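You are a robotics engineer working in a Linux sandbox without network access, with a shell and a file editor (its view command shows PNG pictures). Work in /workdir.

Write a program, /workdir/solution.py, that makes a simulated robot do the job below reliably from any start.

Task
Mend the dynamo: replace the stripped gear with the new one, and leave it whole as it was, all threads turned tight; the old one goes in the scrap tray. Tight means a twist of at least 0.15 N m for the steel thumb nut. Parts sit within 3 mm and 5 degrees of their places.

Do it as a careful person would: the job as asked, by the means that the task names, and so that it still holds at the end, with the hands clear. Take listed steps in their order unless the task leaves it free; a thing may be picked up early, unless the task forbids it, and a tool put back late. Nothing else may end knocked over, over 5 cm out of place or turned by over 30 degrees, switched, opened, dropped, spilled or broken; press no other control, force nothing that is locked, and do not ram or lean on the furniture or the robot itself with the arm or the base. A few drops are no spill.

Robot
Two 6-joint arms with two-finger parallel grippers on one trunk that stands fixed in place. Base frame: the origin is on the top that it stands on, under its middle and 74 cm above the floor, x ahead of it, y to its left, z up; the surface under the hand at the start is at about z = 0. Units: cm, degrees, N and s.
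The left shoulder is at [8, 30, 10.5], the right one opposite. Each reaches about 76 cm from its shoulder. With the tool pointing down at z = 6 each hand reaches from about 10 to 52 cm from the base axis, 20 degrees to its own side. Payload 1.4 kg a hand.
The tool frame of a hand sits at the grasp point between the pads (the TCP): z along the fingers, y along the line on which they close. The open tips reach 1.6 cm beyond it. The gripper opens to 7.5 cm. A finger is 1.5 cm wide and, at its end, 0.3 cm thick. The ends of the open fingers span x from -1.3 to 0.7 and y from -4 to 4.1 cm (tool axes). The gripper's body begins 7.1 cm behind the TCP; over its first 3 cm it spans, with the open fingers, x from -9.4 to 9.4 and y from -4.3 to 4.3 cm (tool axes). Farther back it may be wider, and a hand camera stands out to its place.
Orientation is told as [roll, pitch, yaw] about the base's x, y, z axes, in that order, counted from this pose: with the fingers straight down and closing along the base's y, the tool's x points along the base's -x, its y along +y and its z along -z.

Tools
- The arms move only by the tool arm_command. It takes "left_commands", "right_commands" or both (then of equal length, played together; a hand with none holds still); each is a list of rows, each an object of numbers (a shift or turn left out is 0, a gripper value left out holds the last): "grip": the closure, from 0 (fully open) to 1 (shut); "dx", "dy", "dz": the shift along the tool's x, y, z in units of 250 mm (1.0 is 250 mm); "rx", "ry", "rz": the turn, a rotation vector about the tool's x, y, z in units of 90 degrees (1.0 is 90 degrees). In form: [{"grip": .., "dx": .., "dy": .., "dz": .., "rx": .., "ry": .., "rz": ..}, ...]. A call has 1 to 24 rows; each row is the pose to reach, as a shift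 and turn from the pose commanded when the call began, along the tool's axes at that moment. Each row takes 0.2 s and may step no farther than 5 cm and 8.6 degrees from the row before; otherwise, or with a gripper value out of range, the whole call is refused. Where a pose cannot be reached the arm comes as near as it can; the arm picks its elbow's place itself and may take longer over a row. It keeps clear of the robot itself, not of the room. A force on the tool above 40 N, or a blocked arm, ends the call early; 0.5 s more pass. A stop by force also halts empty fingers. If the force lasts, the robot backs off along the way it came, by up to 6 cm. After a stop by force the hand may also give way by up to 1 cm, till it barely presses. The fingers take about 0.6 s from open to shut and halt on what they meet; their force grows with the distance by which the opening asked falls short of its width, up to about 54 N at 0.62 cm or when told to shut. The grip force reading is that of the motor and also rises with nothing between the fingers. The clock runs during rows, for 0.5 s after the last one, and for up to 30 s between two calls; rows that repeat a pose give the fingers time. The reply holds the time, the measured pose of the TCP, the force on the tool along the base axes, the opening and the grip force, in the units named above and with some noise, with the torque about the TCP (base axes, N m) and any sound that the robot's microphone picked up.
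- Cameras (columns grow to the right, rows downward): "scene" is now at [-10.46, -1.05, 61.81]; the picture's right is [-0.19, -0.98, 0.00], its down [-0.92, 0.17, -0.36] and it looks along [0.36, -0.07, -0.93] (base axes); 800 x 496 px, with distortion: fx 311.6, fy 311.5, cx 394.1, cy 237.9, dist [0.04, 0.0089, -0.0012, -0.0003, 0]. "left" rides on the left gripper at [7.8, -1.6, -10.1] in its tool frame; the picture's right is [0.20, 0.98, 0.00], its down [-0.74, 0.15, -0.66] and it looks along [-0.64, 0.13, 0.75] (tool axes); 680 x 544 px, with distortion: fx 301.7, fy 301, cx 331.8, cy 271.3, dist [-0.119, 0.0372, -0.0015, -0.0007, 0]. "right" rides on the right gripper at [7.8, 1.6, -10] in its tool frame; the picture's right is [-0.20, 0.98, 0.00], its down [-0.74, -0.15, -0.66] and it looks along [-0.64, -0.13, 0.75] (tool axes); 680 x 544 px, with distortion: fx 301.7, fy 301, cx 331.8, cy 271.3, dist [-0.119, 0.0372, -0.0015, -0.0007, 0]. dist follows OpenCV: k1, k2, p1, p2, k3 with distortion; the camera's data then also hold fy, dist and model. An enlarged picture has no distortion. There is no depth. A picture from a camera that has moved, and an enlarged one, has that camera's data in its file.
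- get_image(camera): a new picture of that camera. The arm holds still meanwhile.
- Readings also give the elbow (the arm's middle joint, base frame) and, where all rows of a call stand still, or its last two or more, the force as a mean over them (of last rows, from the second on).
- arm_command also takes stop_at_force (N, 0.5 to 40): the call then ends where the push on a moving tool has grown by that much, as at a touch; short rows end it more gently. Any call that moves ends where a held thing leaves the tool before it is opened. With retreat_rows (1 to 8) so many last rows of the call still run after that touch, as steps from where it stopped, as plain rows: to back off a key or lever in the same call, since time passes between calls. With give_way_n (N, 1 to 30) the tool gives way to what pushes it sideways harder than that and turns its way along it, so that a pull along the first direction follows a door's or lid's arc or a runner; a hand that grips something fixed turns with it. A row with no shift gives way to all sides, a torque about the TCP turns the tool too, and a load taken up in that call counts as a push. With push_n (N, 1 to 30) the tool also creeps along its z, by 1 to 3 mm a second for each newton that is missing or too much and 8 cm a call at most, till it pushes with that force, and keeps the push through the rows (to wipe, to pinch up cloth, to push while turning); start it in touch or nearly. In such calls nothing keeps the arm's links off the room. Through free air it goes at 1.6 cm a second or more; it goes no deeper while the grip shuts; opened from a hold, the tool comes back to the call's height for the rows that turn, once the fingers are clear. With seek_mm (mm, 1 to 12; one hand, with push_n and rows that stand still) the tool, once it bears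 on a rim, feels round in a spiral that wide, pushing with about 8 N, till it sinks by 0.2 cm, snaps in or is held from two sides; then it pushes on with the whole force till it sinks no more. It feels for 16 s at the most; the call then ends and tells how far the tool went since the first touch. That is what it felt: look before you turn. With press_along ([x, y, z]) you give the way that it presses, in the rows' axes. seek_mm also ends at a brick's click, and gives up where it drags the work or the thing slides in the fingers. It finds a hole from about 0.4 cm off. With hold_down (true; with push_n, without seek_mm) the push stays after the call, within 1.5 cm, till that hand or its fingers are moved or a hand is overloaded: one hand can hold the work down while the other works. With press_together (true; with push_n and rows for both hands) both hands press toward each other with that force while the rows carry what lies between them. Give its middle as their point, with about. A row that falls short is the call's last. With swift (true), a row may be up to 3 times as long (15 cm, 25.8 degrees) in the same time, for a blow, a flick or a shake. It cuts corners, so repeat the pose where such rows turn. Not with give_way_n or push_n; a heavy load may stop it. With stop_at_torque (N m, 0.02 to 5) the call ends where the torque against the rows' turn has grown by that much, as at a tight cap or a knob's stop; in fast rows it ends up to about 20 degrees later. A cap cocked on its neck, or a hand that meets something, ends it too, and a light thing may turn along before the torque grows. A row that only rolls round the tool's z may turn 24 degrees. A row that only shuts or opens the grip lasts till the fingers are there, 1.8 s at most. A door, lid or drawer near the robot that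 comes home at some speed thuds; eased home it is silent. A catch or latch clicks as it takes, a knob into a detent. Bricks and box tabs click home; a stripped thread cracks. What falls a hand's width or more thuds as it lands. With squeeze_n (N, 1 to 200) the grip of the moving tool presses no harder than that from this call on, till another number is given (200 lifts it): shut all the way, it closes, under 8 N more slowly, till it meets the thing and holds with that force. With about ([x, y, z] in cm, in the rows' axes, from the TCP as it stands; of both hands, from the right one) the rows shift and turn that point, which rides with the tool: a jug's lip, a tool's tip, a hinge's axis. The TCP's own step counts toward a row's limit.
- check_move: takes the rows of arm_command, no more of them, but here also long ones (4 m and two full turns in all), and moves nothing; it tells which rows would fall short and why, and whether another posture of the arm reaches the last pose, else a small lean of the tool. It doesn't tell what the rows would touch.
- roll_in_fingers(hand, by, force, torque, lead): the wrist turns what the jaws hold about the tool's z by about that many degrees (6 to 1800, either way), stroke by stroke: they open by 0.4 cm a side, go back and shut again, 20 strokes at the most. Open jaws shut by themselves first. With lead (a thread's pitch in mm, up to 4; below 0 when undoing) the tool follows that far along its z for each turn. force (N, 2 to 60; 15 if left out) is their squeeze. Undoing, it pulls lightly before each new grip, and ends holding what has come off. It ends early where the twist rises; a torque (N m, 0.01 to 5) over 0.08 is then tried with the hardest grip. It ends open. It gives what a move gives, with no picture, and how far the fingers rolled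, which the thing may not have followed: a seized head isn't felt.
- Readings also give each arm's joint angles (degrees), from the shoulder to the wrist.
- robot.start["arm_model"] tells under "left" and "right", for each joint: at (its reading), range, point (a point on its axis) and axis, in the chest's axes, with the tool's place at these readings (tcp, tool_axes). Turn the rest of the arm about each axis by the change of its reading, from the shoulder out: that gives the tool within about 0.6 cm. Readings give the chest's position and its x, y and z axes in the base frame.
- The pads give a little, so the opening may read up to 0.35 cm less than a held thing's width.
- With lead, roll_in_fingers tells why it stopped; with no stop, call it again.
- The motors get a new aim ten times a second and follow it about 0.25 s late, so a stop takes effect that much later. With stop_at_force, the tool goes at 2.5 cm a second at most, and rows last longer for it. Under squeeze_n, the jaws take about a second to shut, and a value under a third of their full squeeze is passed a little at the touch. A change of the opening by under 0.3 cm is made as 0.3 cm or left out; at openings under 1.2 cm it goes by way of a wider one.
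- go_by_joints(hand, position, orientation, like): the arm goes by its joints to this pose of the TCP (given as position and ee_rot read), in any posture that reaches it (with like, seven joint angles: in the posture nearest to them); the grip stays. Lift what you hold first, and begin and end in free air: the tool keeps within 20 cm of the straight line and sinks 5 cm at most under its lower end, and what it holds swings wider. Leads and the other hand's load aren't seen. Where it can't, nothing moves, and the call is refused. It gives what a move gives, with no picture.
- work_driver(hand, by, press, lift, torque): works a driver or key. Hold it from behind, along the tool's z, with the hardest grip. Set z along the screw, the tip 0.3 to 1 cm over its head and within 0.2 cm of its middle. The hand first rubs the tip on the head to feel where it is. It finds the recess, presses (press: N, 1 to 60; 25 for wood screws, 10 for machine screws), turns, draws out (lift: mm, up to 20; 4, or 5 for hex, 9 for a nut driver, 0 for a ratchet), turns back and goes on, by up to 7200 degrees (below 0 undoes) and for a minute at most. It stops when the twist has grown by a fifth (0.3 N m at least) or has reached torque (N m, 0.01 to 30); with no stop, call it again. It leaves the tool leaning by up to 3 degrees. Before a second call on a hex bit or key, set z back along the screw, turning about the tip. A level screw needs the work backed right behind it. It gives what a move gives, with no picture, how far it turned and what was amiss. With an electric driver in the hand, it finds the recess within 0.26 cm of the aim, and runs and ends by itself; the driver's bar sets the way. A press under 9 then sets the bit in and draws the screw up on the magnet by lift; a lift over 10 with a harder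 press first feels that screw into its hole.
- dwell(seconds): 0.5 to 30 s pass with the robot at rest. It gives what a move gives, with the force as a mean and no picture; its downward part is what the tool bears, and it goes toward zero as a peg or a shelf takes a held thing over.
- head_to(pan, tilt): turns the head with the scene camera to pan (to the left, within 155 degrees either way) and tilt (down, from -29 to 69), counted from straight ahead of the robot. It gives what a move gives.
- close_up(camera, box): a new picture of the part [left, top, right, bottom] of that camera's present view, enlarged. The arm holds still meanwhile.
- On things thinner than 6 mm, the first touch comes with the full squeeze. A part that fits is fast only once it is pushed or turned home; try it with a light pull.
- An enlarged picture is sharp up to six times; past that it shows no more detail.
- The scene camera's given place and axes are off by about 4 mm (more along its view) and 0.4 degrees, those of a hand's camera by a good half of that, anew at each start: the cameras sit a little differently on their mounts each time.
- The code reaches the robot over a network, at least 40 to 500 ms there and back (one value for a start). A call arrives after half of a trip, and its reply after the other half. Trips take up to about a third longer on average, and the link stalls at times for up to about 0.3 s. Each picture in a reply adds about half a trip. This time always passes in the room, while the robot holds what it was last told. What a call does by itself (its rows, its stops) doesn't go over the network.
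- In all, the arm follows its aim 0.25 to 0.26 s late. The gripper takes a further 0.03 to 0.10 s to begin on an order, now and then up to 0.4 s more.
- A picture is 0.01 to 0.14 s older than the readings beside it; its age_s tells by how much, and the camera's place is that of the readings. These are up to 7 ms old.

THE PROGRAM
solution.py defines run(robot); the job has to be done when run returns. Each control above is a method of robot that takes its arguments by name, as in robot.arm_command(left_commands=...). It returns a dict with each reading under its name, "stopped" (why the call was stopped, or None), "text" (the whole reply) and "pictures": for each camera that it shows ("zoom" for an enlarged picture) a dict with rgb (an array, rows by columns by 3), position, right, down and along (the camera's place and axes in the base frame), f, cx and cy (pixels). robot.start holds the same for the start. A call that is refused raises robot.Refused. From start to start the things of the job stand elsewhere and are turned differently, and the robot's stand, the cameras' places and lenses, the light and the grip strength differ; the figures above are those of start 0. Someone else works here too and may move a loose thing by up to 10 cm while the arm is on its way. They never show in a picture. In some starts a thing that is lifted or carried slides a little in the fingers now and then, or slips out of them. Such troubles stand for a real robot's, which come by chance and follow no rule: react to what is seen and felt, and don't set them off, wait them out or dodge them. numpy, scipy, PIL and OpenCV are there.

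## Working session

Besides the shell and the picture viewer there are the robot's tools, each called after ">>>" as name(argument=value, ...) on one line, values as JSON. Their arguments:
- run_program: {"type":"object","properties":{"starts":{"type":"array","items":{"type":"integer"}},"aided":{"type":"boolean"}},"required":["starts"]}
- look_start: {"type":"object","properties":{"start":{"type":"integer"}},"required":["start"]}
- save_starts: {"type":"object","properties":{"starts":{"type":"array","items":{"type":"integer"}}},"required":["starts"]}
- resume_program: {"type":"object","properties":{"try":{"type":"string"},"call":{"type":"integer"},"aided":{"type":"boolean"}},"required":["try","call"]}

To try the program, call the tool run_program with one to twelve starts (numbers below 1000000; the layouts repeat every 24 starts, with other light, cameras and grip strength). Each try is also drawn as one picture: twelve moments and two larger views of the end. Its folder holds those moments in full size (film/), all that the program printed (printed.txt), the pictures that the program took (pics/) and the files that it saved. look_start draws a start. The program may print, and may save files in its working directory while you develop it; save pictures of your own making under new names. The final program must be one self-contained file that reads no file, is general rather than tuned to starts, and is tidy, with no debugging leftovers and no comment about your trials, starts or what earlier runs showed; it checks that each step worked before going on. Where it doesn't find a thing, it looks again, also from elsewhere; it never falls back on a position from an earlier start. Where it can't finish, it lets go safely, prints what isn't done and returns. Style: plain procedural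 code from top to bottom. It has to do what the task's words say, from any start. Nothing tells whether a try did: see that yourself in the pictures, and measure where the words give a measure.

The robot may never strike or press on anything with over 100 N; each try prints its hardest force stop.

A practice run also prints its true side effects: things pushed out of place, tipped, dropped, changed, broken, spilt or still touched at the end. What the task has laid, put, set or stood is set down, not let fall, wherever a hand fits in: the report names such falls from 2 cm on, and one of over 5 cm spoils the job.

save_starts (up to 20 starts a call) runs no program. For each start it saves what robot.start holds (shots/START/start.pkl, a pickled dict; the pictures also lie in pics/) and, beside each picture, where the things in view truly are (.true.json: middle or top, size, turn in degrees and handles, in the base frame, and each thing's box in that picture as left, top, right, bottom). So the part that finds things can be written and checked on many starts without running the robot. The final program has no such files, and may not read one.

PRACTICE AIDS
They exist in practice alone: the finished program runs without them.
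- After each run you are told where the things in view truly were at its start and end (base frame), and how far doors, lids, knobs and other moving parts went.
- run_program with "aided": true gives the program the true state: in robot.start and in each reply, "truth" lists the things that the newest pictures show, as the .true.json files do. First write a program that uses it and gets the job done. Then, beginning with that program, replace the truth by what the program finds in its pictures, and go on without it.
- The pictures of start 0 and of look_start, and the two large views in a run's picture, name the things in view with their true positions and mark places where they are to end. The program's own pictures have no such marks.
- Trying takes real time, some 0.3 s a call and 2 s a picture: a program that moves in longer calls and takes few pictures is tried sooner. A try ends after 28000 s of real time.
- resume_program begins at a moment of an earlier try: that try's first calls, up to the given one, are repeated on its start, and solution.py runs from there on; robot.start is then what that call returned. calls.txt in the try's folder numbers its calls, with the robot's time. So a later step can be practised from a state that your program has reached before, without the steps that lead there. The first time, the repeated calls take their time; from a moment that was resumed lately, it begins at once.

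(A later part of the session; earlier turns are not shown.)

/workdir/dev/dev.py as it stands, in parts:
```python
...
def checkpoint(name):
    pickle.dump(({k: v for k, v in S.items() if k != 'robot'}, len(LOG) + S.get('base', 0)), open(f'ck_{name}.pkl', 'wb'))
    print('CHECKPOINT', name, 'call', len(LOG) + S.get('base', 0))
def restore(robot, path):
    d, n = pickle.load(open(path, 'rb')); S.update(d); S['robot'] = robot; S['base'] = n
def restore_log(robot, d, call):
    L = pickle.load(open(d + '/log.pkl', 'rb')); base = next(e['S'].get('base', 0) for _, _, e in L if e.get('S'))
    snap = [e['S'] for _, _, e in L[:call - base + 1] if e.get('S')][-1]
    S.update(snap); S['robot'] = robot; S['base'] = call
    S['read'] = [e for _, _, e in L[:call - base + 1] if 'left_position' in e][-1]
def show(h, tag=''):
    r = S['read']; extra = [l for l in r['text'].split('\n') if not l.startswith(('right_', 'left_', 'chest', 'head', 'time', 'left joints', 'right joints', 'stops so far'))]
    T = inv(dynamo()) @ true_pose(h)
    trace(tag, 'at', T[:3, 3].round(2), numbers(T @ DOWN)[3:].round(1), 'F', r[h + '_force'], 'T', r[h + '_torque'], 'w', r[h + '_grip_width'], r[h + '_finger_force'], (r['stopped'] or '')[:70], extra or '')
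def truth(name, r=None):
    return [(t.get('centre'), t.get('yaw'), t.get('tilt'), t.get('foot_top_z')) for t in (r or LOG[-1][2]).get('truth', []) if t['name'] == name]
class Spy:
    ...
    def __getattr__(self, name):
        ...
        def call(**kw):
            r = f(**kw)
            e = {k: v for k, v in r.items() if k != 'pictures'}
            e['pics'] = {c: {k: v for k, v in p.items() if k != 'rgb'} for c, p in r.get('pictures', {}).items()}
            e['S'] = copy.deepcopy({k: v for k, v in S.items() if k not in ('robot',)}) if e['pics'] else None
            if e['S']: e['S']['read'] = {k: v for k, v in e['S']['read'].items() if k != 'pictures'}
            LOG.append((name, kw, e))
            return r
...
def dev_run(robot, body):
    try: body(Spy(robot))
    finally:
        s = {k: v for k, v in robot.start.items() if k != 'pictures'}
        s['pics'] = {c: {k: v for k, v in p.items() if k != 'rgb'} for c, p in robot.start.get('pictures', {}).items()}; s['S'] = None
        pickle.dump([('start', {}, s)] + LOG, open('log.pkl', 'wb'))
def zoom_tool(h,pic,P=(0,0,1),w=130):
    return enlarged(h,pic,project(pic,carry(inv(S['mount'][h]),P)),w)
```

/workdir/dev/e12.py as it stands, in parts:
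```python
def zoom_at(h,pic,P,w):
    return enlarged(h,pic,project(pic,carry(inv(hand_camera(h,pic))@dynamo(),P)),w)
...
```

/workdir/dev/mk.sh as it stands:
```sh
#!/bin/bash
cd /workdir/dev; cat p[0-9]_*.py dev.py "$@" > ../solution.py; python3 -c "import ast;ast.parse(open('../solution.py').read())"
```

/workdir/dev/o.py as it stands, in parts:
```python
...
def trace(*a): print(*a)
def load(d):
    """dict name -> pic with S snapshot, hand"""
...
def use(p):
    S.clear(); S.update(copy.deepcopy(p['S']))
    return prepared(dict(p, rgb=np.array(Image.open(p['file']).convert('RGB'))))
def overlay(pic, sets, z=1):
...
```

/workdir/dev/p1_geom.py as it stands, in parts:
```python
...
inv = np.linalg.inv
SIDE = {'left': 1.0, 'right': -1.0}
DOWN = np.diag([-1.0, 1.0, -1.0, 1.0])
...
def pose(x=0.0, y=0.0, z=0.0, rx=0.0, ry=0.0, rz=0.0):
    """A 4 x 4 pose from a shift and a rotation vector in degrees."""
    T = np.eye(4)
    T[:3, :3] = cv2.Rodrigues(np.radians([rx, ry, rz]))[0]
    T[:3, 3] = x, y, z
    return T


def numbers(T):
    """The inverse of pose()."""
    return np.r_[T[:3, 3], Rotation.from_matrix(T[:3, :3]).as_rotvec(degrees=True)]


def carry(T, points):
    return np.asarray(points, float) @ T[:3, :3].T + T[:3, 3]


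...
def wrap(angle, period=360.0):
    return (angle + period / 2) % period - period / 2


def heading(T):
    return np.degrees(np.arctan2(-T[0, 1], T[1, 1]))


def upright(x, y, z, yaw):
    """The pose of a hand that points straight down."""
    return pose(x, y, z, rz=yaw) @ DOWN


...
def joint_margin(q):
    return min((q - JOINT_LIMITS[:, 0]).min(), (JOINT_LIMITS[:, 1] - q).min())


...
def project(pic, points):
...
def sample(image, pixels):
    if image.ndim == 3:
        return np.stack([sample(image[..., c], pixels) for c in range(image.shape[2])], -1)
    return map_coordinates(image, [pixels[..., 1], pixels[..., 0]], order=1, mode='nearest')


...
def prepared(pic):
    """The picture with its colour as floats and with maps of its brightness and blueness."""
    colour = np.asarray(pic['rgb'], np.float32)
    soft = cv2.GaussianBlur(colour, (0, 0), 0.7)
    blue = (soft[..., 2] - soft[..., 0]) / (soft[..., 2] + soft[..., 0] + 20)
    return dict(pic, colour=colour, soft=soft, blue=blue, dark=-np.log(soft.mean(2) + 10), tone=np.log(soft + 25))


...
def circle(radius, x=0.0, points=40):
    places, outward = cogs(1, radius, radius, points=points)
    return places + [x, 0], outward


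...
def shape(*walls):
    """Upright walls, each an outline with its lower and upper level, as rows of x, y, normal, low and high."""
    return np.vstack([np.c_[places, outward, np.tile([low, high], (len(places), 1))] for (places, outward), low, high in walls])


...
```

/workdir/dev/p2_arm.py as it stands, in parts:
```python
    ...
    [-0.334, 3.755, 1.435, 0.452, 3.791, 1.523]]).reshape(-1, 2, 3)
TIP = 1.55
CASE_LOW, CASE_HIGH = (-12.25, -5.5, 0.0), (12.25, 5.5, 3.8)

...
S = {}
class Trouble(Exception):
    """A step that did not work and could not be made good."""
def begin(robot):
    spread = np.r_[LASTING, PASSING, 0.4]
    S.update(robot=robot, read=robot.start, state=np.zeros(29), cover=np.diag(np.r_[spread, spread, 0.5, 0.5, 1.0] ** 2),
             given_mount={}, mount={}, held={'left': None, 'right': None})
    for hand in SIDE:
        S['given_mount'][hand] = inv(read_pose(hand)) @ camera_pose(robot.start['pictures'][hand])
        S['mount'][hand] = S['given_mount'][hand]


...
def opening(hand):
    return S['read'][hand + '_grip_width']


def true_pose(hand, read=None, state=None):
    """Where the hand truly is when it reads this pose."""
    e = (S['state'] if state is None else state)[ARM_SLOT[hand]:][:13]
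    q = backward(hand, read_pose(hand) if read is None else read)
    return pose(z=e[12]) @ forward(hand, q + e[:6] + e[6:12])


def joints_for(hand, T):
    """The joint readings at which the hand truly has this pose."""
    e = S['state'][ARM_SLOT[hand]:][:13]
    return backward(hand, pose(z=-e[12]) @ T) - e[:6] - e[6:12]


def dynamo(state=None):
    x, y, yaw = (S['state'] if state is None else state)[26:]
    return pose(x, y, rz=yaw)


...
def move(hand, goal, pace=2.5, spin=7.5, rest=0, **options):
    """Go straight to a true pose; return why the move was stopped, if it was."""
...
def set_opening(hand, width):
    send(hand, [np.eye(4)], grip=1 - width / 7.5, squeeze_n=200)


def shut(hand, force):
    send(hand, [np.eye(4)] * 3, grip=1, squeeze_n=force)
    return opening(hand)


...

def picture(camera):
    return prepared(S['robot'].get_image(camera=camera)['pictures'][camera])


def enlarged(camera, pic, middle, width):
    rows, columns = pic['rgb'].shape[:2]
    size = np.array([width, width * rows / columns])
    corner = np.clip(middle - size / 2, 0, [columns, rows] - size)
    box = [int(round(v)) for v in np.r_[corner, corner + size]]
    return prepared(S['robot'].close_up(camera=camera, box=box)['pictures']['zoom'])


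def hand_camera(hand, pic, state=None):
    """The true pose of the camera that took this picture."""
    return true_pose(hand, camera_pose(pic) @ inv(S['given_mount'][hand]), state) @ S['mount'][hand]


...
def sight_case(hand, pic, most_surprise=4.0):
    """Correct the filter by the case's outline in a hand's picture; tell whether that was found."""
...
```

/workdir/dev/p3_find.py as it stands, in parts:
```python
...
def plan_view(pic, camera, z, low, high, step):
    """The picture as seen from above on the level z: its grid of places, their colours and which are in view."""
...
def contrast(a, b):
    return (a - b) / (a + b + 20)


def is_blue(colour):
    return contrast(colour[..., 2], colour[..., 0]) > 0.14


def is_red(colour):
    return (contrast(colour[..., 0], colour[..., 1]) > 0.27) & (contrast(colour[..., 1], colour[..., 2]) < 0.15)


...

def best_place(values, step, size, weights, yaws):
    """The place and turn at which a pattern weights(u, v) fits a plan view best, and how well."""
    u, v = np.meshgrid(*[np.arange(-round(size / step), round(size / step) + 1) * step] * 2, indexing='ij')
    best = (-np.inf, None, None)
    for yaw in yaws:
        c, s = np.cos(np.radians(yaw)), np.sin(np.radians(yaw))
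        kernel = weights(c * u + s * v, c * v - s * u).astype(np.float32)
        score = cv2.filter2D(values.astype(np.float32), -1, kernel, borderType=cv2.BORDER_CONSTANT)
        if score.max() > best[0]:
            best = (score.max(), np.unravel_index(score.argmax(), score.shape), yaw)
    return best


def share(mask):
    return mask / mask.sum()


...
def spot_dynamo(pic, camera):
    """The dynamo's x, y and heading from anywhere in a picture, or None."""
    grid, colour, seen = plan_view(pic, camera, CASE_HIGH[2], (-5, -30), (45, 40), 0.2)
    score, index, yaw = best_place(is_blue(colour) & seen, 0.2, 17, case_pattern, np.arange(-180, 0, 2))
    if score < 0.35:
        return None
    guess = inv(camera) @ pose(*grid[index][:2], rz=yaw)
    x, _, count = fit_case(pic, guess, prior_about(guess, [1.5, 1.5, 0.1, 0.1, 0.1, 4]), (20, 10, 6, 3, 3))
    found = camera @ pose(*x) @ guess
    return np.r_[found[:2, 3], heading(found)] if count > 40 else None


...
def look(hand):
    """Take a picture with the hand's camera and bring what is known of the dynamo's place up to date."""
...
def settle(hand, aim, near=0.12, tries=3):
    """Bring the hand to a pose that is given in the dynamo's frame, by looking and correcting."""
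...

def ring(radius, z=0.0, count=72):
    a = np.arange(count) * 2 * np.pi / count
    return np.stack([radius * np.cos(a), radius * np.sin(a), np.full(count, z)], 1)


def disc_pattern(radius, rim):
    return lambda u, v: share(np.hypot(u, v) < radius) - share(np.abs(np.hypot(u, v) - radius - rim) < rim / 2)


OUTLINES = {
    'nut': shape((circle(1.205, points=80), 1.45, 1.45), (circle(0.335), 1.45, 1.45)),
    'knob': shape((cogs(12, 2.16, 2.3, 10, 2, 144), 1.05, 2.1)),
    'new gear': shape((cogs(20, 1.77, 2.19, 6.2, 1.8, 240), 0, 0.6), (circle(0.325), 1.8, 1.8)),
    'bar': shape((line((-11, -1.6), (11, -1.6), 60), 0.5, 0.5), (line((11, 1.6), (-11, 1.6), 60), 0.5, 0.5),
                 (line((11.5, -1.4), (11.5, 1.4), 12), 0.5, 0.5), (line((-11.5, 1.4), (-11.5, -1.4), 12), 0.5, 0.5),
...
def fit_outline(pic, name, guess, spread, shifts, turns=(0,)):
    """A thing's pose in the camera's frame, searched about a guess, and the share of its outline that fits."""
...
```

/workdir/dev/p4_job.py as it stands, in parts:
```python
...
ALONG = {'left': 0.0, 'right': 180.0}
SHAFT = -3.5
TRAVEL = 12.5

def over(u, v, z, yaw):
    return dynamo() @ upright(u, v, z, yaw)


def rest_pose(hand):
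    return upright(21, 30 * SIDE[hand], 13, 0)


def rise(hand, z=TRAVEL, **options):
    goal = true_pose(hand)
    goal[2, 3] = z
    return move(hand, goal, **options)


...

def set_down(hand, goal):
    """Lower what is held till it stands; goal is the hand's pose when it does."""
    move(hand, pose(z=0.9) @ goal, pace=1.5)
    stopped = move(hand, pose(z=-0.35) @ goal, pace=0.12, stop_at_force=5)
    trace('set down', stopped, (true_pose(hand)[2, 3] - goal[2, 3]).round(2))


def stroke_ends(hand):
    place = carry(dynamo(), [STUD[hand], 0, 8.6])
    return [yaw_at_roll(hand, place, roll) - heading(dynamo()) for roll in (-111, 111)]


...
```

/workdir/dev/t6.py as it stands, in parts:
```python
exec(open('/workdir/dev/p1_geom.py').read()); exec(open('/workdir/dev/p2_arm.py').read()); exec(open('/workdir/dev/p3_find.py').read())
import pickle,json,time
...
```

View /tmp/a.png

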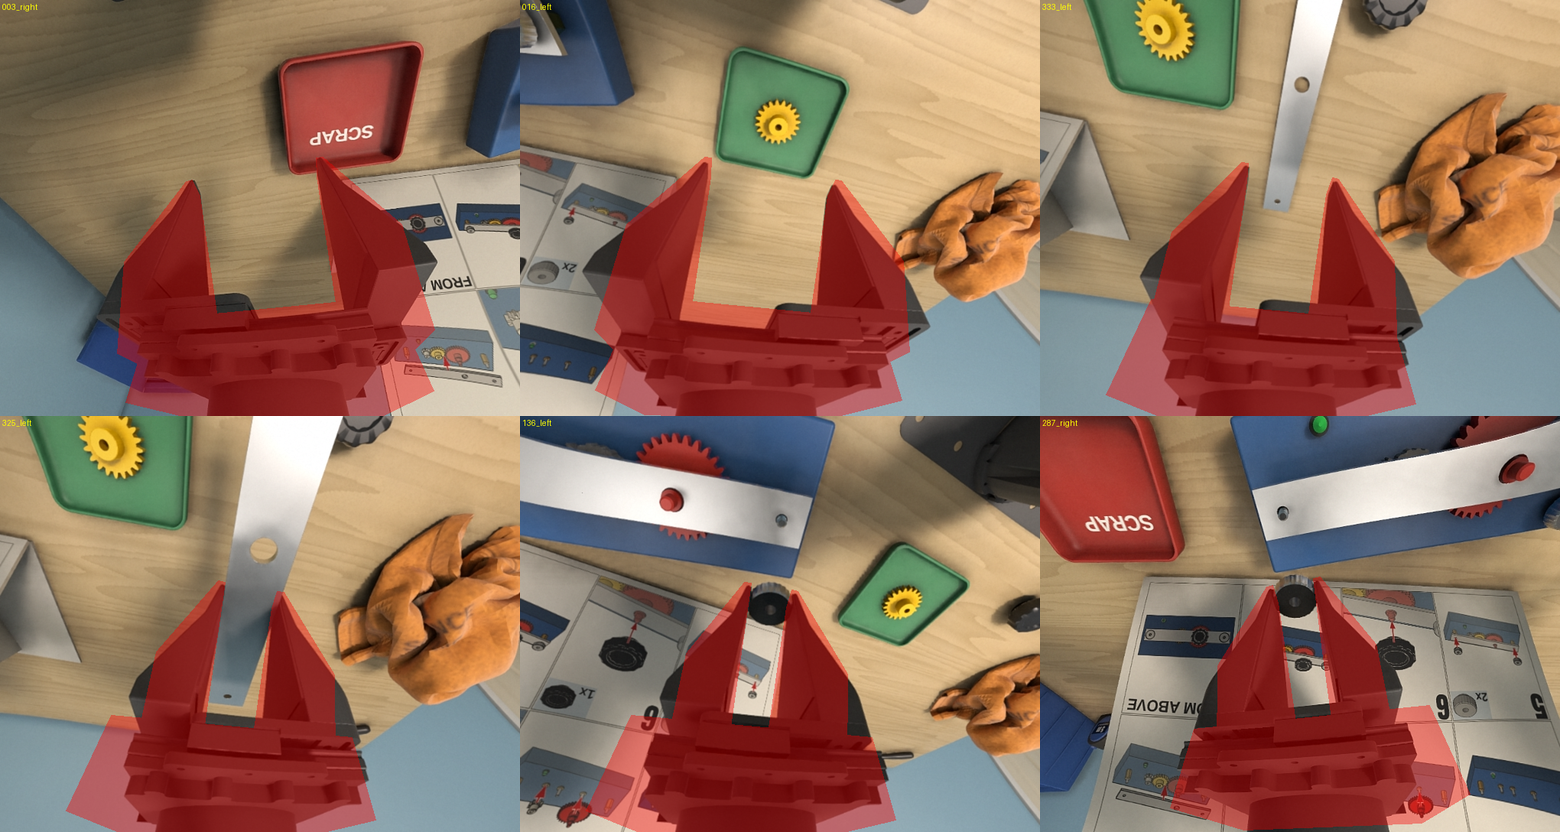

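```bash
cd /workdir/dev; python3 - <<'E'
s=open('p2_arm.py').read()
s=s.replace("TIP = 1.55\n","""FINGER_HULL = np.array([[x, y, z] for z, xs, ys in ((1.65, (-0.7, 0.8), (0, 0.5)), (-4.4, (-6.6, 0.8), (0, 2.9)),
                                                    (-7.5, (-9.4, -1), (0, 3.2))) for x in xs for y in ys])
BODY_HULL = np.array([[x, y, z] for x in (-9.4, -1.4) for y in (-5.2, 5.2) for z in (-5.4, -9)])
TIP = 1.55
""")
s=s.replace("""def picture(camera):
    return prepared(S['robot'].get_image(camera=camera)['pictures'][camera])
""","""def picture(camera):
    pic = prepared(S['robot'].get_image(camera=camera)['pictures'][camera])
    if camera in SIDE:
        pic['hidden'] = gripper_mask(camera, pic)
    return pic


def gripper_mask(hand, pic):
    mask = np.zeros(pic['rgb'].shape[:2], np.uint8)
    finger = FINGER_HULL + [0, opening(hand) / 2, 0]
    for hull in (finger, finger * [1, -1, 1], BODY_HULL):
        cv2.fillConvexPoly(mask, cv2.convexHull(project(pic, carry(inv(S['mount'][hand]), hull)).astype(np.int32)), 1)
    return mask.astype(np.float32)
""")
old=s[s.index('def enlarged'):s.index('def hand_camera')]
s=s.replace(old,'''def enlarged(hand, point, width):
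    """A close-up of a point that is given in the tool frame, about so many centimetres wide."""
    lens = S['lens'][hand]
    rows, columns = lens['rgb'].shape[:2]
    point = carry(inv(S['mount'][hand]), point)
    size = np.clip(width * lens['f'] / point[2], columns / 6, columns) * np.array([1, rows / columns])
    corner = np.clip(project(lens, point) - size / 2, 0, [columns, rows] - size)
    box = [int(round(v)) for v in np.r_[corner, corner + size]]
    return prepared(S['robot'].close_up(camera=hand, box=box)['pictures']['zoom'])


''')
s=s.replace("given_mount={}, mount={}, held={'left': None, 'right': None})","given_mount={}, mount={}, lens=robot.start['pictures'], place={})")
open('p2_arm.py','w').write(s)

s=open('p3_find.py').read()
old=s[s.index('def best_place'):s.index('def share(')]
s=s.replace(old,'''def is_plain(colour):
    """Neither wood nor any strong colour."""
    warmth = contrast(colour[..., 0], colour[..., 2])
    strength = contrast(colour.max(-1), colour.min(-1))
    wood = warmth[(warmth > 0.07) & (strength < 0.36)]
    return (warmth < 0.5 * (np.median(wood) if wood.size > 100 else 0.15)) & (strength < 0.17)


def best_places(grid, values, size, pattern, yaws, count=1):
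    """The poses at which a pattern of weights fits a plan view best, each with its score."""
    step = grid[1, 0, 0] - grid[0, 0, 0]
    u, v = np.meshgrid(*[np.arange(-round(size / step), round(size / step) + 1) * step] * 2, indexing='ij')
    scores = np.array([cv2.filter2D(values.astype(np.float32), -1, pattern(c * u + s * v, c * v - s * u).astype(np.float32),
                                    borderType=cv2.BORDER_CONSTANT)
                       for c, s in zip(np.cos(np.radians(yaws)), np.sin(np.radians(yaws)))])
    best, found = scores.max(0), []
    for _ in range(count):
        i = np.unravel_index(best.argmax(), best.shape)
        found.append((best[i], pose(*grid[i][:2], rz=yaws[scores[(slice(None),) + i].argmax()])))
        best[np.linalg.norm(grid - grid[i], axis=-1) < 2] = -1
    return found


''')
s=s.replace("""    score, index, yaw = best_place(is_blue(colour) & seen, 0.2, 17, case_pattern, np.arange(-180, 0, 2))
    if score < 0.35:
        return None
    guess = inv(camera) @ pose(*grid[index][:2], rz=yaw)
""","""    score, rough = best_places(grid, is_blue(colour) & seen, 17, case_pattern, np.arange(-180, 0, 2))[0]
    if score < 0.35:
        return None
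    guess = inv(camera) @ rough
""")
s+='''

def bar_pattern(u, v):
    beyond = np.maximum(np.abs(u) - 11.5, np.abs(v) - 1.6)
    return share(beyond < 0) - share((beyond > 0.4) & (beyond < 1.4))


# For each loose part: the level of its widest face and of the fingertips above its foot, its width in the grip,
# the grip's force, the angle after which it looks the same, and its pattern in a plan view.
PARTS = {
    'knob': dict(level=1.7, tips=0.65, width=4.45, force=40, period=30, size=4.5, pattern=disc_pattern(2.1, 1.3)),
    'nut': dict(level=1.45, tips=0.4, width=2.44, force=25, period=0, size=2.5, pattern=disc_pattern(1.1, 0.7)),
    'bar': dict(level=0.5, tips=-0.05, width=3.15, force=45, period=360, size=13.5, pattern=bar_pattern),
    'new gear': dict(level=0.6, tips=0.85, width=1.75, force=30, period=18, size=4, pattern=disc_pattern(1.9, 1.0)),
    'old gear': dict(level=0.6, tips=0.85, width=1.75, force=30, period=18, size=4, pattern=disc_pattern(1.8, 1.0))}
OUTLINES['old gear'] = OUTLINES['new gear']
NEAR = np.arange(-0.42, 0.43, 0.06)


def turns_of(name):
    period = PARTS[name]['period']
    return (0, 180) if name == 'bar' else np.arange(-period / 2, period / 2, 3) if period else (0,)


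def on_case(point):
    u, v, _ = carry(inv(dynamo()), point)
    return abs(u) < CASE_HIGH[0] and abs(v) < CASE_HIGH[1]


def spot(hand, pic, name, near, radius):
    """The pose of a part that lies within a radius of a place, from a hand's picture, or None."""
    part, camera, rough = PARTS[name], hand_camera(hand, pic), []
    for floor in (0.3 if 'gear' in name else 0.0, CASE_HIGH[2]):
        reach = radius + part['size']
        grid, colour, seen = plan_view(pic, camera, floor + part['level'], near[:2] - reach, near[:2] + reach, max(0.1, reach / 130))
        mask = (is_yellow if name == 'new gear' else is_plain)(colour) & seen
        for score, T in best_places(grid, mask, part['size'], part['pattern'], np.arange(0, 180, 2) if name == 'bar' else [0], 5):
            away = np.linalg.norm(T[:2, 3] - near[:2])
            if score > 0.3 and away < radius and on_case(T[:3, 3]) == (floor > 1):
                rough.append((score - 0.02 * away, pose(z=floor) @ T))
    for score, T in sorted(rough, key=lambda r: -r[0]):
        found, fit = fit_outline(pic, name, inv(camera) @ T, (0.4, 0.4, 0.25, 1, 1, 4), (NEAR, NEAR, [0]), turns_of(name))
        trace('spot', name, round(score, 2), round(fit, 2), numbers(T).round(2), numbers(camera @ found).round(2))
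        if fit > 0.55:
            return camera @ found
    return None


def in_hand(hand, name, expected=None):
    """The pose of the held part in the tool frame, or None where it is not seen there."""
    if expected is None:
        expected = DOWN @ pose(z=-TIP - PARTS[name]['tips'])
    along, up = np.arange(-0.7, 0.71, 0.05), np.arange(-0.45, 0.46, 0.15)
    if name == 'bar':
        pic = picture(hand)
        camera = inv(true_pose(hand)) @ hand_camera(hand, pic)
        found, fit = fit_outline(pic, name, inv(camera) @ expected, (0.5, 0.15, 0.3, 0.5, 3, 0.7), (along, [-0.1, 0, 0.1], up))
        expected, spread, shifts, turns = camera @ found, (0.5, 0.02, 0.04, 0.2, 0.2, 0.1), (along / 2, [0], [0]), (0,)
        pic = enlarged(hand, carry(expected, [-2.5, 0, 0.5]), 7)
    else:
        fit, spread, shifts, turns = 1, (0.4, 0.15, 0.3, 0.5, 2, 4), (along, [-0.1, 0, 0.1], up), turns_of(name)
        pic = enlarged(hand, carry(expected, [0, 0, PARTS[name]['level']]), 4.6 if name == 'nut' else 7)
    camera = inv(true_pose(hand)) @ hand_camera(hand, pic)
    found, close_fit = fit_outline(pic, name, inv(camera) @ expected, spread, shifts, turns)
    trace('in hand', name, round(fit, 2), round(close_fit, 2), numbers(DOWN @ camera @ found @ pose(z=TIP + PARTS[name]['tips'])).round(2))
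    return camera @ found if min(fit, close_fit) > 0.45 else None
'''
open('p3_find.py','w').write(s)

s=open('dev.py').read()
s=s.replace("def zoom_tool(h,pic,P=(0,0,1),w=130):\n    return enlarged(h,pic,project(pic,carry(inv(S['mount'][h]),P)),w)\n","def zoom_at(h,P,w):\n    return enlarged(h,carry(inv(true_pose(h))@dynamo(),P),w)\n")
s=s.replace("if k not in ('robot',)}) if e['pics']","if k not in ('robot','lens')}) if e['pics']")
s=s.replace("S['robot'] = robot; S['base'] = n","S['robot'] = robot; S['base'] = n; relens()").replace("S['robot'] = robot; S['base'] = call","S['robot'] = robot; S['base'] = call; relens()")
s=s.replace("def restore(robot, path):","""def relens():
    S.setdefault('place', {})
    if 'lens' not in S: S['lens'] = pickle.load(open('/workdir/shots/0/start.pkl', 'rb'))['pictures']
def restore(robot, path):""")
open('dev.py','w').write(s)
s=open('o.py').read()
s=s.replace("    return prepared(dict(p, rgb=np.array(Image.open(p['file']).convert('RGB'))))","""    q=prepared(dict(p, rgb=np.array(Image.open(p['file']).convert('RGB'))))
    if p['hand'] in SIDE and 'zoom' not in p['name']: q['hidden']=gripper_mask(p['hand'],q)
    return q""")
open('o.py','w').write(s)
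E
cat > t9.py <<'E'
exec(open('/workdir/dev/o.py').read()); DBG={}
import time
for run,n,name,near in (('015_start0','333_left','bar',(26,42)),('015_start0','331_left','bar',(26,42)),('015_start0','336_left','bar',(26,42)),('015_start0','336_left','new gear',(21,31)),('015_start0','338_left','new gear',(21,31)),('015_start0','336_left','knob',(15,47)),
    ('013_start0','050_left','knob',(15,47)),('013_start0','052_left','knob',(15,47)),('014_start0','143_left','nut',(21,15)),('014_start0','146_left','nut',(21,15)),('014_start0','293_right','nut',(25,-4)),('014_start0','296_right','nut',(25,-4)),('015_start0','346_left','old gear',(20,3)),('015_start0','342_left','nut',(25,-4))):
    R=load(run)
    if n not in R: print(n,'missing',[k for k in R if abs(int(k[:3])-int(n[:3]))<4]); continue
    p=use(R[n]); t0=time.time(); print('--',n,name); spot(p['hand'],p,name,np.array(near,float),14); print('   ',round(time.time()-t0,2))
E
python3 t9.py
```

```text
-- 333_left bar
spot bar 0.89 1.0 [26.21 42.    0.    0.    0.    0.  ] [26.16 42.01 -0.    0.01 -0.46 -0.43]
    0.94
-- 331_left bar
spot bar 0.88 1.0 [26.42 42.21  0.    0.    0.    0.  ] [26.08 42.11  0.09  0.07 -0.27 -0.14]
    0.86
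-- 336_left bar
spot bar 0.65 0.79 [26.42 42.    0.    0.    0.    0.  ] [26.13 42.04 -0.02  0.17  0.53 -0.05]
    0.77
-- 336_left new gear
spot new gear 0.98 0.88 [20.45 30.58  0.3   0.    0.    0.  ] [20.64 30.84  0.05  0.16 -1.27 -0.71]
    0.18
-- 338_left new gear
spot new gear 0.98 0.82 [20.31 30.72  0.3   0.    0.    0.  ] [20.53 30.87  0.34  0.06 -1.01 -0.41]
    0.16
-- 336_left knob
spot knob 0.99 0.78 [15.   47.28  0.    0.    0.    0.  ] [14.92 46.89  0.22  0.66 -0.33  9.55]
    0.18
-- 050_left knob
spot knob 1.0 0.88 [15.14 47.14  0.    0.    0.    0.  ] [15.11 46.99  0.07 -0.97  0.52 10.54]
    0.2
-- 052_left knob
spot knob 1.0 0.88 [15.14 47.    0.    0.    0.    0.  ] [15.14 46.97 -0.03 -0.6   0.51 10.63]
    0.21
-- 143_left nut
spot nut 0.74 1.0 [20.24 14.75  3.8   0.    0.    0.  ] [20.29 14.78  3.67 -0.23 -0.25  0.02]
    0.12
-- 146_left nut
spot nut 0.7 0.81 [20.24 14.87  3.8   0.    0.    0.  ] [20.05 14.7   4.3   0.16 -0.47 -0.02]
    0.12
-- 293_right nut
spot nut 0.52 0.28 [26.4  -4.51  0.    0.    0.    0.  ] [26.27 -4.28  0.25  0.14 -0.43  0.05]
spot nut 0.43 0.3 [ 29.19 -11.74   0.     0.     0.     0.  ] [ 28.94 -11.5   -0.17  -0.01   0.16  -0.01]
spot nut 0.31 0.38 [37.82  0.19  0.    0.    0.    0.  ] [37.99  0.41  0.04  0.31  0.82 -0.04]
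    0.14
-- 296_right nut
spot nut 0.74 0.78 [24.37 -4.63  3.8   0.    0.    0.  ] [24.35 -4.57  3.73 -0.1   0.02  0.  ]
    0.09
-- 346_left old gear
spot old gear 0.81 0.75 [19.03  2.86  3.8   0.    0.    0.  ] [18.96  2.71  3.94 -1.57 -0.59  2.81]
    0.19
-- 342_left nut
spot nut 0.95 1.0 [24.37 -4.51  3.8   0.    0.    0.  ] [24.32 -4.58  3.96 -0.6  -0.63  0.  ]
    0.1
```

```bash
cd /workdir/dev; python3 - <<'E'
s=open('p3_find.py').read()
s=s.replace('''    part, camera, rough = PARTS[name], hand_camera(hand, pic), []
''','''    part, camera, rough = PARTS[name], hand_camera(hand, pic), [(0.6, near)]
    near = near[:3, 3]
''')
s=s.replace("    for score, T in sorted(rough, key=lambda r: -r[0]):\n        found, fit = fit_outline(pic, name, inv(camera) @ T, (0.4, 0.4, 0.25, 1, 1, 4), (NEAR, NEAR, [0]), turns_of(name))",
"    for score, T in sorted(rough, key=lambda r: -r[0]):\n        found, fit = fit_outline(pic, name, inv(camera) @ T, (0.4, 0.4, 0.02, 0.2, 0.2, 4), (NEAR, NEAR, [0]), turns_of(name))")
s=s.replace('''def in_hand(''','''def spot_closely(hand, name, near):
    """The same from a close-up, for a part that is close below the hand."""
    if name == 'bar':
        pic = picture(hand)
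    else:
        pic = enlarged(hand, carry(inv(true_pose(hand)) @ near, [0, 0, PARTS[name]['level']]), 2 * PARTS[name]['size'])
    camera = hand_camera(hand, pic)
    found, fit = fit_outline(pic, name, inv(camera) @ near, (0.4, 0.4, 0.2, 1, 1, 2), (NEAR * 1.5, NEAR * 1.5, [-0.2, 0, 0.2]), turns_of(name))
    trace('closely', name, round(fit, 2), numbers(camera @ found).round(2))
    return camera @ found if fit > 0.5 else None


def spot_tray(pic, camera):
    """The middle of the red tray, or None."""
    grid, colour, seen = plan_view(pic, camera, 1.2, (0, -45), (45, 15), 0.3)
    score, found = best_places(grid, is_red(colour) & seen, 11, disc_pattern(5.5, 2.5), [0])[0]
    trace('tray', round(score, 2), found[:2, 3])
    return found[:2, 3] if score > 0.55 else None


def tooth_phase(pic, camera, middle, radius, count, values):
    """The angle at which a wheel has a tooth, from a ring of its picture through the teeth."""
    places = circle(radius, points=count * 12)[0]
    ring = sample(values, project(pic, carry(inv(camera), np.c_[places, np.zeros(len(places))] + middle)))
    wave = np.mean(ring * np.exp(1j * count * np.arctan2(places[:, 1], places[:, 0])))
    return np.degrees(np.angle(wave)) / count, abs(wave)


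def in_hand(''')
a=s.index('def ring('); b=s.index('def disc_pattern'); s=s[:a]+s[b:]
open('p3_find.py','w').write(s)

s=open('p4_job.py').read()
a=s.index('def set_down'); b=s.index('def stroke_ends')
s=s[:a]+'''def go(hand, goal, height=TRAVEL):
    """Up, across at a safe height and down."""
    here = true_pose(hand)
    if np.linalg.norm(goal[:2, 3] - here[:2, 3]) > 1.5 or abs(wrap(heading(goal) - heading(here))) > 20:
        if here[2, 3] < height - 0.5:
            rise(hand, height)
        if goal[2, 3] < height - 0.5:
            move(hand, pose(z=height - goal[2, 3]) @ goal)
    move(hand, goal)


def lower(hand, goal, force=6):
    """Go down the last bit slowly, till the goal or till something is met."""
    move(hand, goal, pace=0.15, stop_at_force=force)
    trace('lower', (true_pose(hand)[2, 3] - goal[2, 3]).round(2), (S['read']['stopped'] or '')[:60])


def easiest(hand, place, yaws):
    """The first of these headings that the wrist can take over a place."""
    rolls = [abs(joints_for(hand, upright(*place[:3], yaw))[5]) for yaw in yaws]
    return next((yaw for yaw, roll in zip(yaws, rolls) if roll < 105), yaws[int(np.argmin(rolls))])


def grasp_pose(hand, name, thing):
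    place = thing[:3, 3] + [0, 0, PARTS[name]['tips'] + TIP]
    u, v, _ = carry(inv(dynamo()), place)
    away = np.array([u - np.clip(u, -11.5, 11.5), v])
    yaw = np.degrees(np.arctan2(place[1] - 30 * SIDE[hand], place[0] - 6))
    if np.linalg.norm(away) < 9:
        yaw = heading(dynamo()) + np.degrees(np.arctan2(away[1], away[0]))
    if name == 'knob':
        yaw += wrap(heading(thing) - yaw, 30)
    if name == 'bar':
        yaw = heading(thing)
    return upright(*place, easiest(hand, place, [yaw, yaw + 180]))


def find(hand, name, near):
    """Look for a part from above where it is expected, then from round about."""
    above = grasp_pose(hand, name, near)
    above[2, 3] = TRAVEL
    for shift in ((0, 0), (-7, 0), (7, 0), (0, -9), (0, 9)):
        view = above @ pose(*shift)
        if shift != (0, 0) and (joint_margin(joints_for(hand, view)) < 1 or view[0, 3] > 29 or view[0, 3] < 11):
            continue
        go(hand, view)
        pic = picture(hand)
        sight_case(hand, pic)
        found = spot(hand, pic, name, near, 15)
        if found is not None:
            return found
    raise Trouble(f'the {name} is not to be found')


def grip(hand, name):
    return abs(shut(hand, PARTS[name]['force']) - PARTS[name]['width']) < 0.25


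def let_go(hand, name):
    set_opening(hand, PARTS[name]['width'] + 1.8)


def pick(hand, name, near):
    """Take up a part that lies about; give its pose in the tool frame."""
    for _ in range(4):
        let_go(hand, name)
        near = find(hand, name, near)
        go(hand, pose(z=4.0) @ grasp_pose(hand, name, near))
        found = spot_closely(hand, name, near)
        if found is None:
            continue
        near, grasp = found, grasp_pose(hand, name, found)
        move(hand, pose(z=0.8) @ grasp, pace=1.2)
        lower(hand, grasp, 10)
        if grip(hand, name):
            show(hand, 'gripped')
            held = inv(true_pose(hand)) @ near
            rise(hand, grasp[2, 3] + 2, pace=0.7)
            held = in_hand(hand, name, DOWN @ pose(z=-TIP - PARTS[name]['tips'], rz=heading(near) - heading(grasp)))
            if held is not None:
                return held
            lower(hand, grasp)
    raise Trouble(f'the {name} could not be taken up')


def set_down(hand, name, goal):
    """Lower what is held till it stands, and let go; goal is the hand's pose then."""
    go(hand, pose(z=1.0) @ goal)
    lower(hand, pose(z=-0.35) @ goal)
    let_go(hand, name)


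'''+s[b:]
s=s.replace("SHAFT = -3.5\n","SHAFT, PIN = -3.48, 1.56\n")
open('p4_job.py','w').write(s)
E
cat > e13.py <<'E'
def tr(name):
    t=truth(name)
    return t
def body(robot):
    restore(robot,'/workdir/runs/015_start0/ck_bar_off.pkl')
    h='right'
    let_go(h,'old gear'); pic=picture(h); tray=spot_tray(pic,hand_camera(h,pic))
    go(h,over(PIN,0,10.5,200)); look(h)
    aim=upright(PIN,0,4.85+TIP,200); move(h,dynamo()@aim,pace=1.2); settle(h,aim); print(grip(h,'old gear')); show(h)
    rise(h,8.6,pace=0.3); show(h); held=in_hand(h,'old gear',DOWN@pose(z=-TIP-0.85,rz=9-200)); rise(h,10.5); look(h); print(tr('stripped gear'),tr('small gear'),tr('large gear'))
    go(h,upright(*tray,10.5,20),10.5); pic=picture(h); tray=spot_tray(pic,hand_camera(h,pic))
    set_down(h,'old gear',upright(*tray,0.4+0.85+TIP,20)); rise(h); pic=picture(h); spot(h,pic,'old gear',pose(*tray,0.4),8); print(tr('stripped gear'))
    go(h,rest_pose(h))
    h='left'
    held=pick(h,'new gear',pose(21,31,0.4))
    go(h,over(PIN+3,0,10.5,0),10.5); pic=look(h); z=zoom_at(h,(SHAFT,0,4.6),9); cam=inv(dynamo())@hand_camera(h,z)
    print('phase',tooth_phase(z,cam,(SHAFT,0,4.6),3.0,30,contrast(z['soft'][...,0],z['soft'][...,2])))
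    go(h,over(PIN,0,9.0,0),9); held=in_hand(h,'new gear',held)
    checkpoint('gear_held')
    def attempt(dx,dy,dphi):
        base=heading(DOWN@held)
        target=pose(PIN+dx,dy,4.0,rz=base+wrap(9+dphi-base,18)); aim=target@inv(held)
        move(h,dynamo()@pose(z=2.0)@aim,rest=1); settle(h,pose(z=2.0)@aim,near=0.05)
        lower(h,dynamo()@pose(z=-0.1)@aim,8); look(h); T=inv(dynamo())@true_pose(h)@held
        print('TRY',dx,dy,dphi,'->',numbers(T).round(2),S['read']['left_force'],tr('new gear'),[t[0][1] for t in (tr('small gear'),tr('large gear')) if t],tr('dynamo case')[0][:2])
        move(h,dynamo()@pose(z=2.0)@aim,pace=0.5)
    for a in ((0,0,0),(0.1,0,0),(0,0.15,0),(-0.2,0,0),(0,0,3),(0,0,-5),(0,0,9),(0,0,0)):
        attempt(*a)
        held=in_hand(h,'new gear',held)
def run(robot): dev_run(robot,body)
E
./mk.sh e13.py
```

```text
(no output)
```

>>> resume_program(try="runs/015_start0", call=303, aided=true)

```text
start 0: the program crashed; ended at 672 s after 57 calls; force stops 0; side effects: none; picture: runs/016_start0/film.png
truly, at the start (base frame, cm): dynamo case middle [19.1, 4.2, 3.6], turned -77.0 degrees; large gear middle [18.4, 7.7, 5.7], turned -77.0 degrees; new gear middle [21.0, 31.0, 1.3], turned 90.0 degrees; cover bar middle [19.1, 4.2, 6.2], turned -77.0 degrees; steel thumb nut middle [16.9, 14.0, 7.2], turned -77.0 degrees; steel thumb nut middle [21.3, -5.5, 7.2], turned -77.0 degrees; hand knob middle [18.4, 7.7, 7.8], turned -77.0 degrees; stripped gear middle [19.6, 2.8, 4.9], turned -68.0 degrees; scrap tray inside top [21.4, -21.1, 0.4], turned -90.0 degrees; spares tray middle [21.0, 31.0, 0.6], turned -90.0 degrees; scrap tray middle [21.4, -21.1, 1.2], turned -90.0 degrees; dynamo leaflet middle [39.5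, 0.1, 13.3], turned -91.0 degrees; tape measure middle [65.0, -43.0, 3.3], turned -70.0 degrees; offcut bin middle [62.0, -58.0, 6.3], turned -90.0 degrees; orange t-shirt middle [28.9, 64.7, 3.1], its own corners (two of the hem, then the upper outer ends) [[32.1, 65.8, 0.9], [29.5, 66.5, 0.1], [23.1, 73.3, 0.1], [31.6, 54.7, 0.2]], the middle of its top edge [24.5, 63.0, 0.2], 21% lying open; magnifying glass middle [63.0, 66.0, 0.9], turned -65.0 degrees
truly, at the end (base frame, cm): dynamo case middle [19.3, 4.3, 3.6], turned -77.0 degrees; large gear middle [18.5, 7.7, 5.7], turned -77.0 degrees; small gear middle [20.3, -0.2, 4.9], turned -77.0 degrees; new gear middle [21.0, 31.0, 1.3], turned 90.0 degrees; cover bar middle [26.6, 42.3, 0.3], turned 0.0 degrees; steel thumb nut middle [20.8, 15.0, 4.5], turned -77.0 degrees; steel thumb nut middle [25.0, -4.6, 4.5], turned -31.0 degrees; hand knob middle [15.3, 47.1, 1.1], turned 41.0 degrees; stripped gear middle [21.4, -21.5, 1.3], turned -170.0 degrees; scrap tray inside top [21.4, -21.1, 0.4], turned -90.0 degrees; spares tray middle [21.0, 31.0, 0.6], turned -90.0 degrees; scrap tray middle [21.4, -21.1, 1.2], turned -90.0 degrees; dynamo leaflet middle [39.5, 0.1, 13.3], turned -91.0 degrees; orange t-shirt middle [28.9, 64.7, 3.1], its own corners (two of the hem, then the upper outer ends) [[32.1, 65.8, 0.9], [29.5, 66.5, 0.1], [23.1, 73.3, 0.1], [31.6, 54.7, 0.2]], the middle of its top edge [24.5, 63.0, 0.2], 21% lying open
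 [1.58 0.11 8.43] [   0.6   -0.3 -160. ] F [-1.1, 0.2, -1.5] T [0.04, -0.02, -0.02] w 1.7 27.1  
[313 601s w82] in hand old gear 1 0.54 [  0.07   0.02   0.11  -2.52   0.07 169.99]
[([19.7, 2.9, 9.0], -67.0, 0, [8.1, 9.9])] [([20.3, -0.2, 4.9], -77.0, 0, [4.0, 5.8])] [([18.5, 7.7, 5.7], -77.0, 0, [4.0, 7.5])]
[317 608s w93] tray 0.69 [ 20.4 -21.6]
[319 613s w98] lower 0.43 stopped in row 9 (right hand): the force on the tool changed
[322 616s w102] spot old gear 0.92 0.6 [ 20.8 -21.7   0.3   0.    0.    0. ] [ 20.77 -21.6    0.31  -0.01  -0.05  -7.5 ]
[([21.4, -21.5, 1.3], -170.0, 0, [0.4, 2.2])]
[326 620s w108] case left 12 surprise 2.4 [-0.15 -0.07 -0.05  0.22 -0.31 -0.21]
[326 620s w108] spot new gear 0.98 0.8 [20.42 30.71  0.3   0.    0.    0.  ] [20.56 30.83  0.3   0.01 -0.09 -0.34]
[328 623s w111] closely new gear 0.82 [20.5  30.82  0.47  0.2  -0.92 -0.46]
[331 628s w114] lower 3.52 
[335 634s w119] case left 13 surprise 2.4 [-0.15 -0.07 -0.05  0.23 -0.42 -0.11]
[335 634s w119] spot new gear 0.99 0.79 [20.36 30.67  0.3   0.    0.    0.  ] [20.55 30.82  0.3   0.02 -0.07 -0.46]
[337 636s w121] closely new gear 0.82 [20.48 30.81  0.48  0.26 -0.9  -0.52]
[339 640s w123] lower 3.59 
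[343 646s w128] case left 13 surprise 2.1 [-0.14 -0.05 -0.04  0.2  -0.38 -0.14]
[343 646s w128] spot new gear 0.99 0.8 [20.33 30.81  0.3   0.    0.    0.  ] [20.55 30.83  0.3  -0.   -0.06 -0.38]
[345 648s w131] closely new gear 0.82 [20.49 30.85  0.46  0.2  -0.88 -0.29]
[347 652s w133] lower 3.5 
[351 657s w138] case left 13 surprise 2.5 [-0.15 -0.06 -0.05  0.23 -0.55 -0.03]
[351 657s w139] spot new gear 0.99 0.79 [20.34 30.7   0.3   0.    0.    0.  ] [20.57 30.76  0.3  -0.   -0.07 -0.54]
[353 659s w141] closely new gear 0.83 [20.47 30.84  0.46  0.22 -0.86 -0.39]
[359 669s w149] lower 3.59 
Traceback (most recent call last):
  File "solution.py", line 972, in run
    def run(robot): dev_run(robot,body)
                    ~~~~~~~^^^^^^^^^^^^
  File "solution.py", line 936, in dev_run
    try: body(Spy(robot))
         ~~~~^^^^^^^^^^^^
  File "solution.py", line 957, in body
    held=pick(h,'new gear',pose(21,31,0.4))
  File "solution.py", line 843, in pick
    raise Trouble(f'the {name} could not be taken up')
<run_path>.Trouble: the new gear could not be taken up
```

```bash
cd /workdir; cat runs/016_start0/printed.txt | cut -c1-220
```

```text
[305 587s w62] tray 0.81 [ 21.  -21.3]
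[310 596s w72]   settle [-0.04  0.07  0.04  0.26 -0.22 -0.13]
True
[311 599s w75]  at [1.63 0.08 6.42] [   0.6   -0.3 -159.9] F [-1.2, -2.4, 0.1] T [0.03, -0.07, 0.02] w 1.7 26.2  
[312 601s w80]  at [1.58 0.11 8.43] [   0.6   -0.3 -160. ] F [-1.1, 0.2, -1.5] T [0.04, -0.02, -0.02] w 1.7 27.1  
[313 601s w82] in hand old gear 1 0.54 [  0.07   0.02   0.11  -2.52   0.07 169.99]
[([19.7, 2.9, 9.0], -67.0, 0, [8.1, 9.9])] [([20.3, -0.2, 4.9], -77.0, 0, [4.0, 5.8])] [([18.5, 7.7, 5.7], -77.0, 0, [4.0, 7.5])]
[317 608s w93] tray 0.69 [ 20.4 -21.6]
[319 613s w98] lower 0.43 stopped in row 9 (right hand): the force on the tool changed
[322 616s w102] spot old gear 0.92 0.6 [ 20.8 -21.7   0.3   0.    0.    0. ] [ 20.77 -21.6    0.31  -0.01  -0.05  -7.5 ]
[([21.4, -21.5, 1.3], -170.0, 0, [0.4, 2.2])]
[326 620s w108] case left 12 surprise 2.4 [-0.15 -0.07 -0.05  0.22 -0.31 -0.21]
[326 620s w108] spot new gear 0.98 0.8 [20.42 30.71  0.3   0.    0.    0.  ] [20.56 30.83  0.3   0.01 -0.09 -0.34]
[328 623s w111] closely new gear 0.82 [20.5  30.82  0.47  0.2  -0.92 -0.46]
[331 628s w114] lower 3.52 
[335 634s w119] case left 13 surprise 2.4 [-0.15 -0.07 -0.05  0.23 -0.42 -0.11]
[335 634s w119] spot new gear 0.99 0.79 [20.36 30.67  0.3   0.    0.    0.  ] [20.55 30.82  0.3   0.02 -0.07 -0.46]
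[337 636s w121] closely new gear 0.82 [20.48 30.81  0.48  0.26 -0.9  -0.52]
[339 640s w123] lower 3.59 
[343 646s w128] case left 13 surprise 2.1 [-0.14 -0.05 -0.04  0.2  -0.38 -0.14]
[343 646s w128] spot new gear 0.99 0.8 [20.33 30.81  0.3   0.    0.    0.  ] [20.55 30.83  0.3  -0.   -0.06 -0.38]
[345 648s w131] closely new gear 0.82 [20.49 30.85  0.46  0.2  -0.88 -0.29]
[347 652s w133] lower 3.5 
[351 657s w138] case left 13 surprise 2.5 [-0.15 -0.06 -0.05  0.23 -0.55 -0.03]
[351 657s w139] spot new gear 0.99 0.79 [20.34 30.7   0.3   0.    0.    0.  ] [20.57 30.76  0.3  -0.   -0.07 -0.54]
[353 659s w141] closely new gear 0.83 [20.47 30.84  0.46  0.22 -0.86 -0.39]
[359 669s w149] lower 3.59 
Traceback (most recent call last):
  File "solution.py", line 972, in run
    def run(robot): dev_run(robot,body)
                    ~~~~~~~^^^^^^^^^^^^
  File "solution.py", line 936, in dev_run
    try: body(Spy(robot))
         ~~~~^^^^^^^^^^^^
  File "solution.py", line 957, in body
    held=pick(h,'new gear',pose(21,31,0.4))
  File "solution.py", line 843, in pick
    raise Trouble(f'the {name} could not be taken up')
<run_path>.Trouble: the new gear could not be taken up
```

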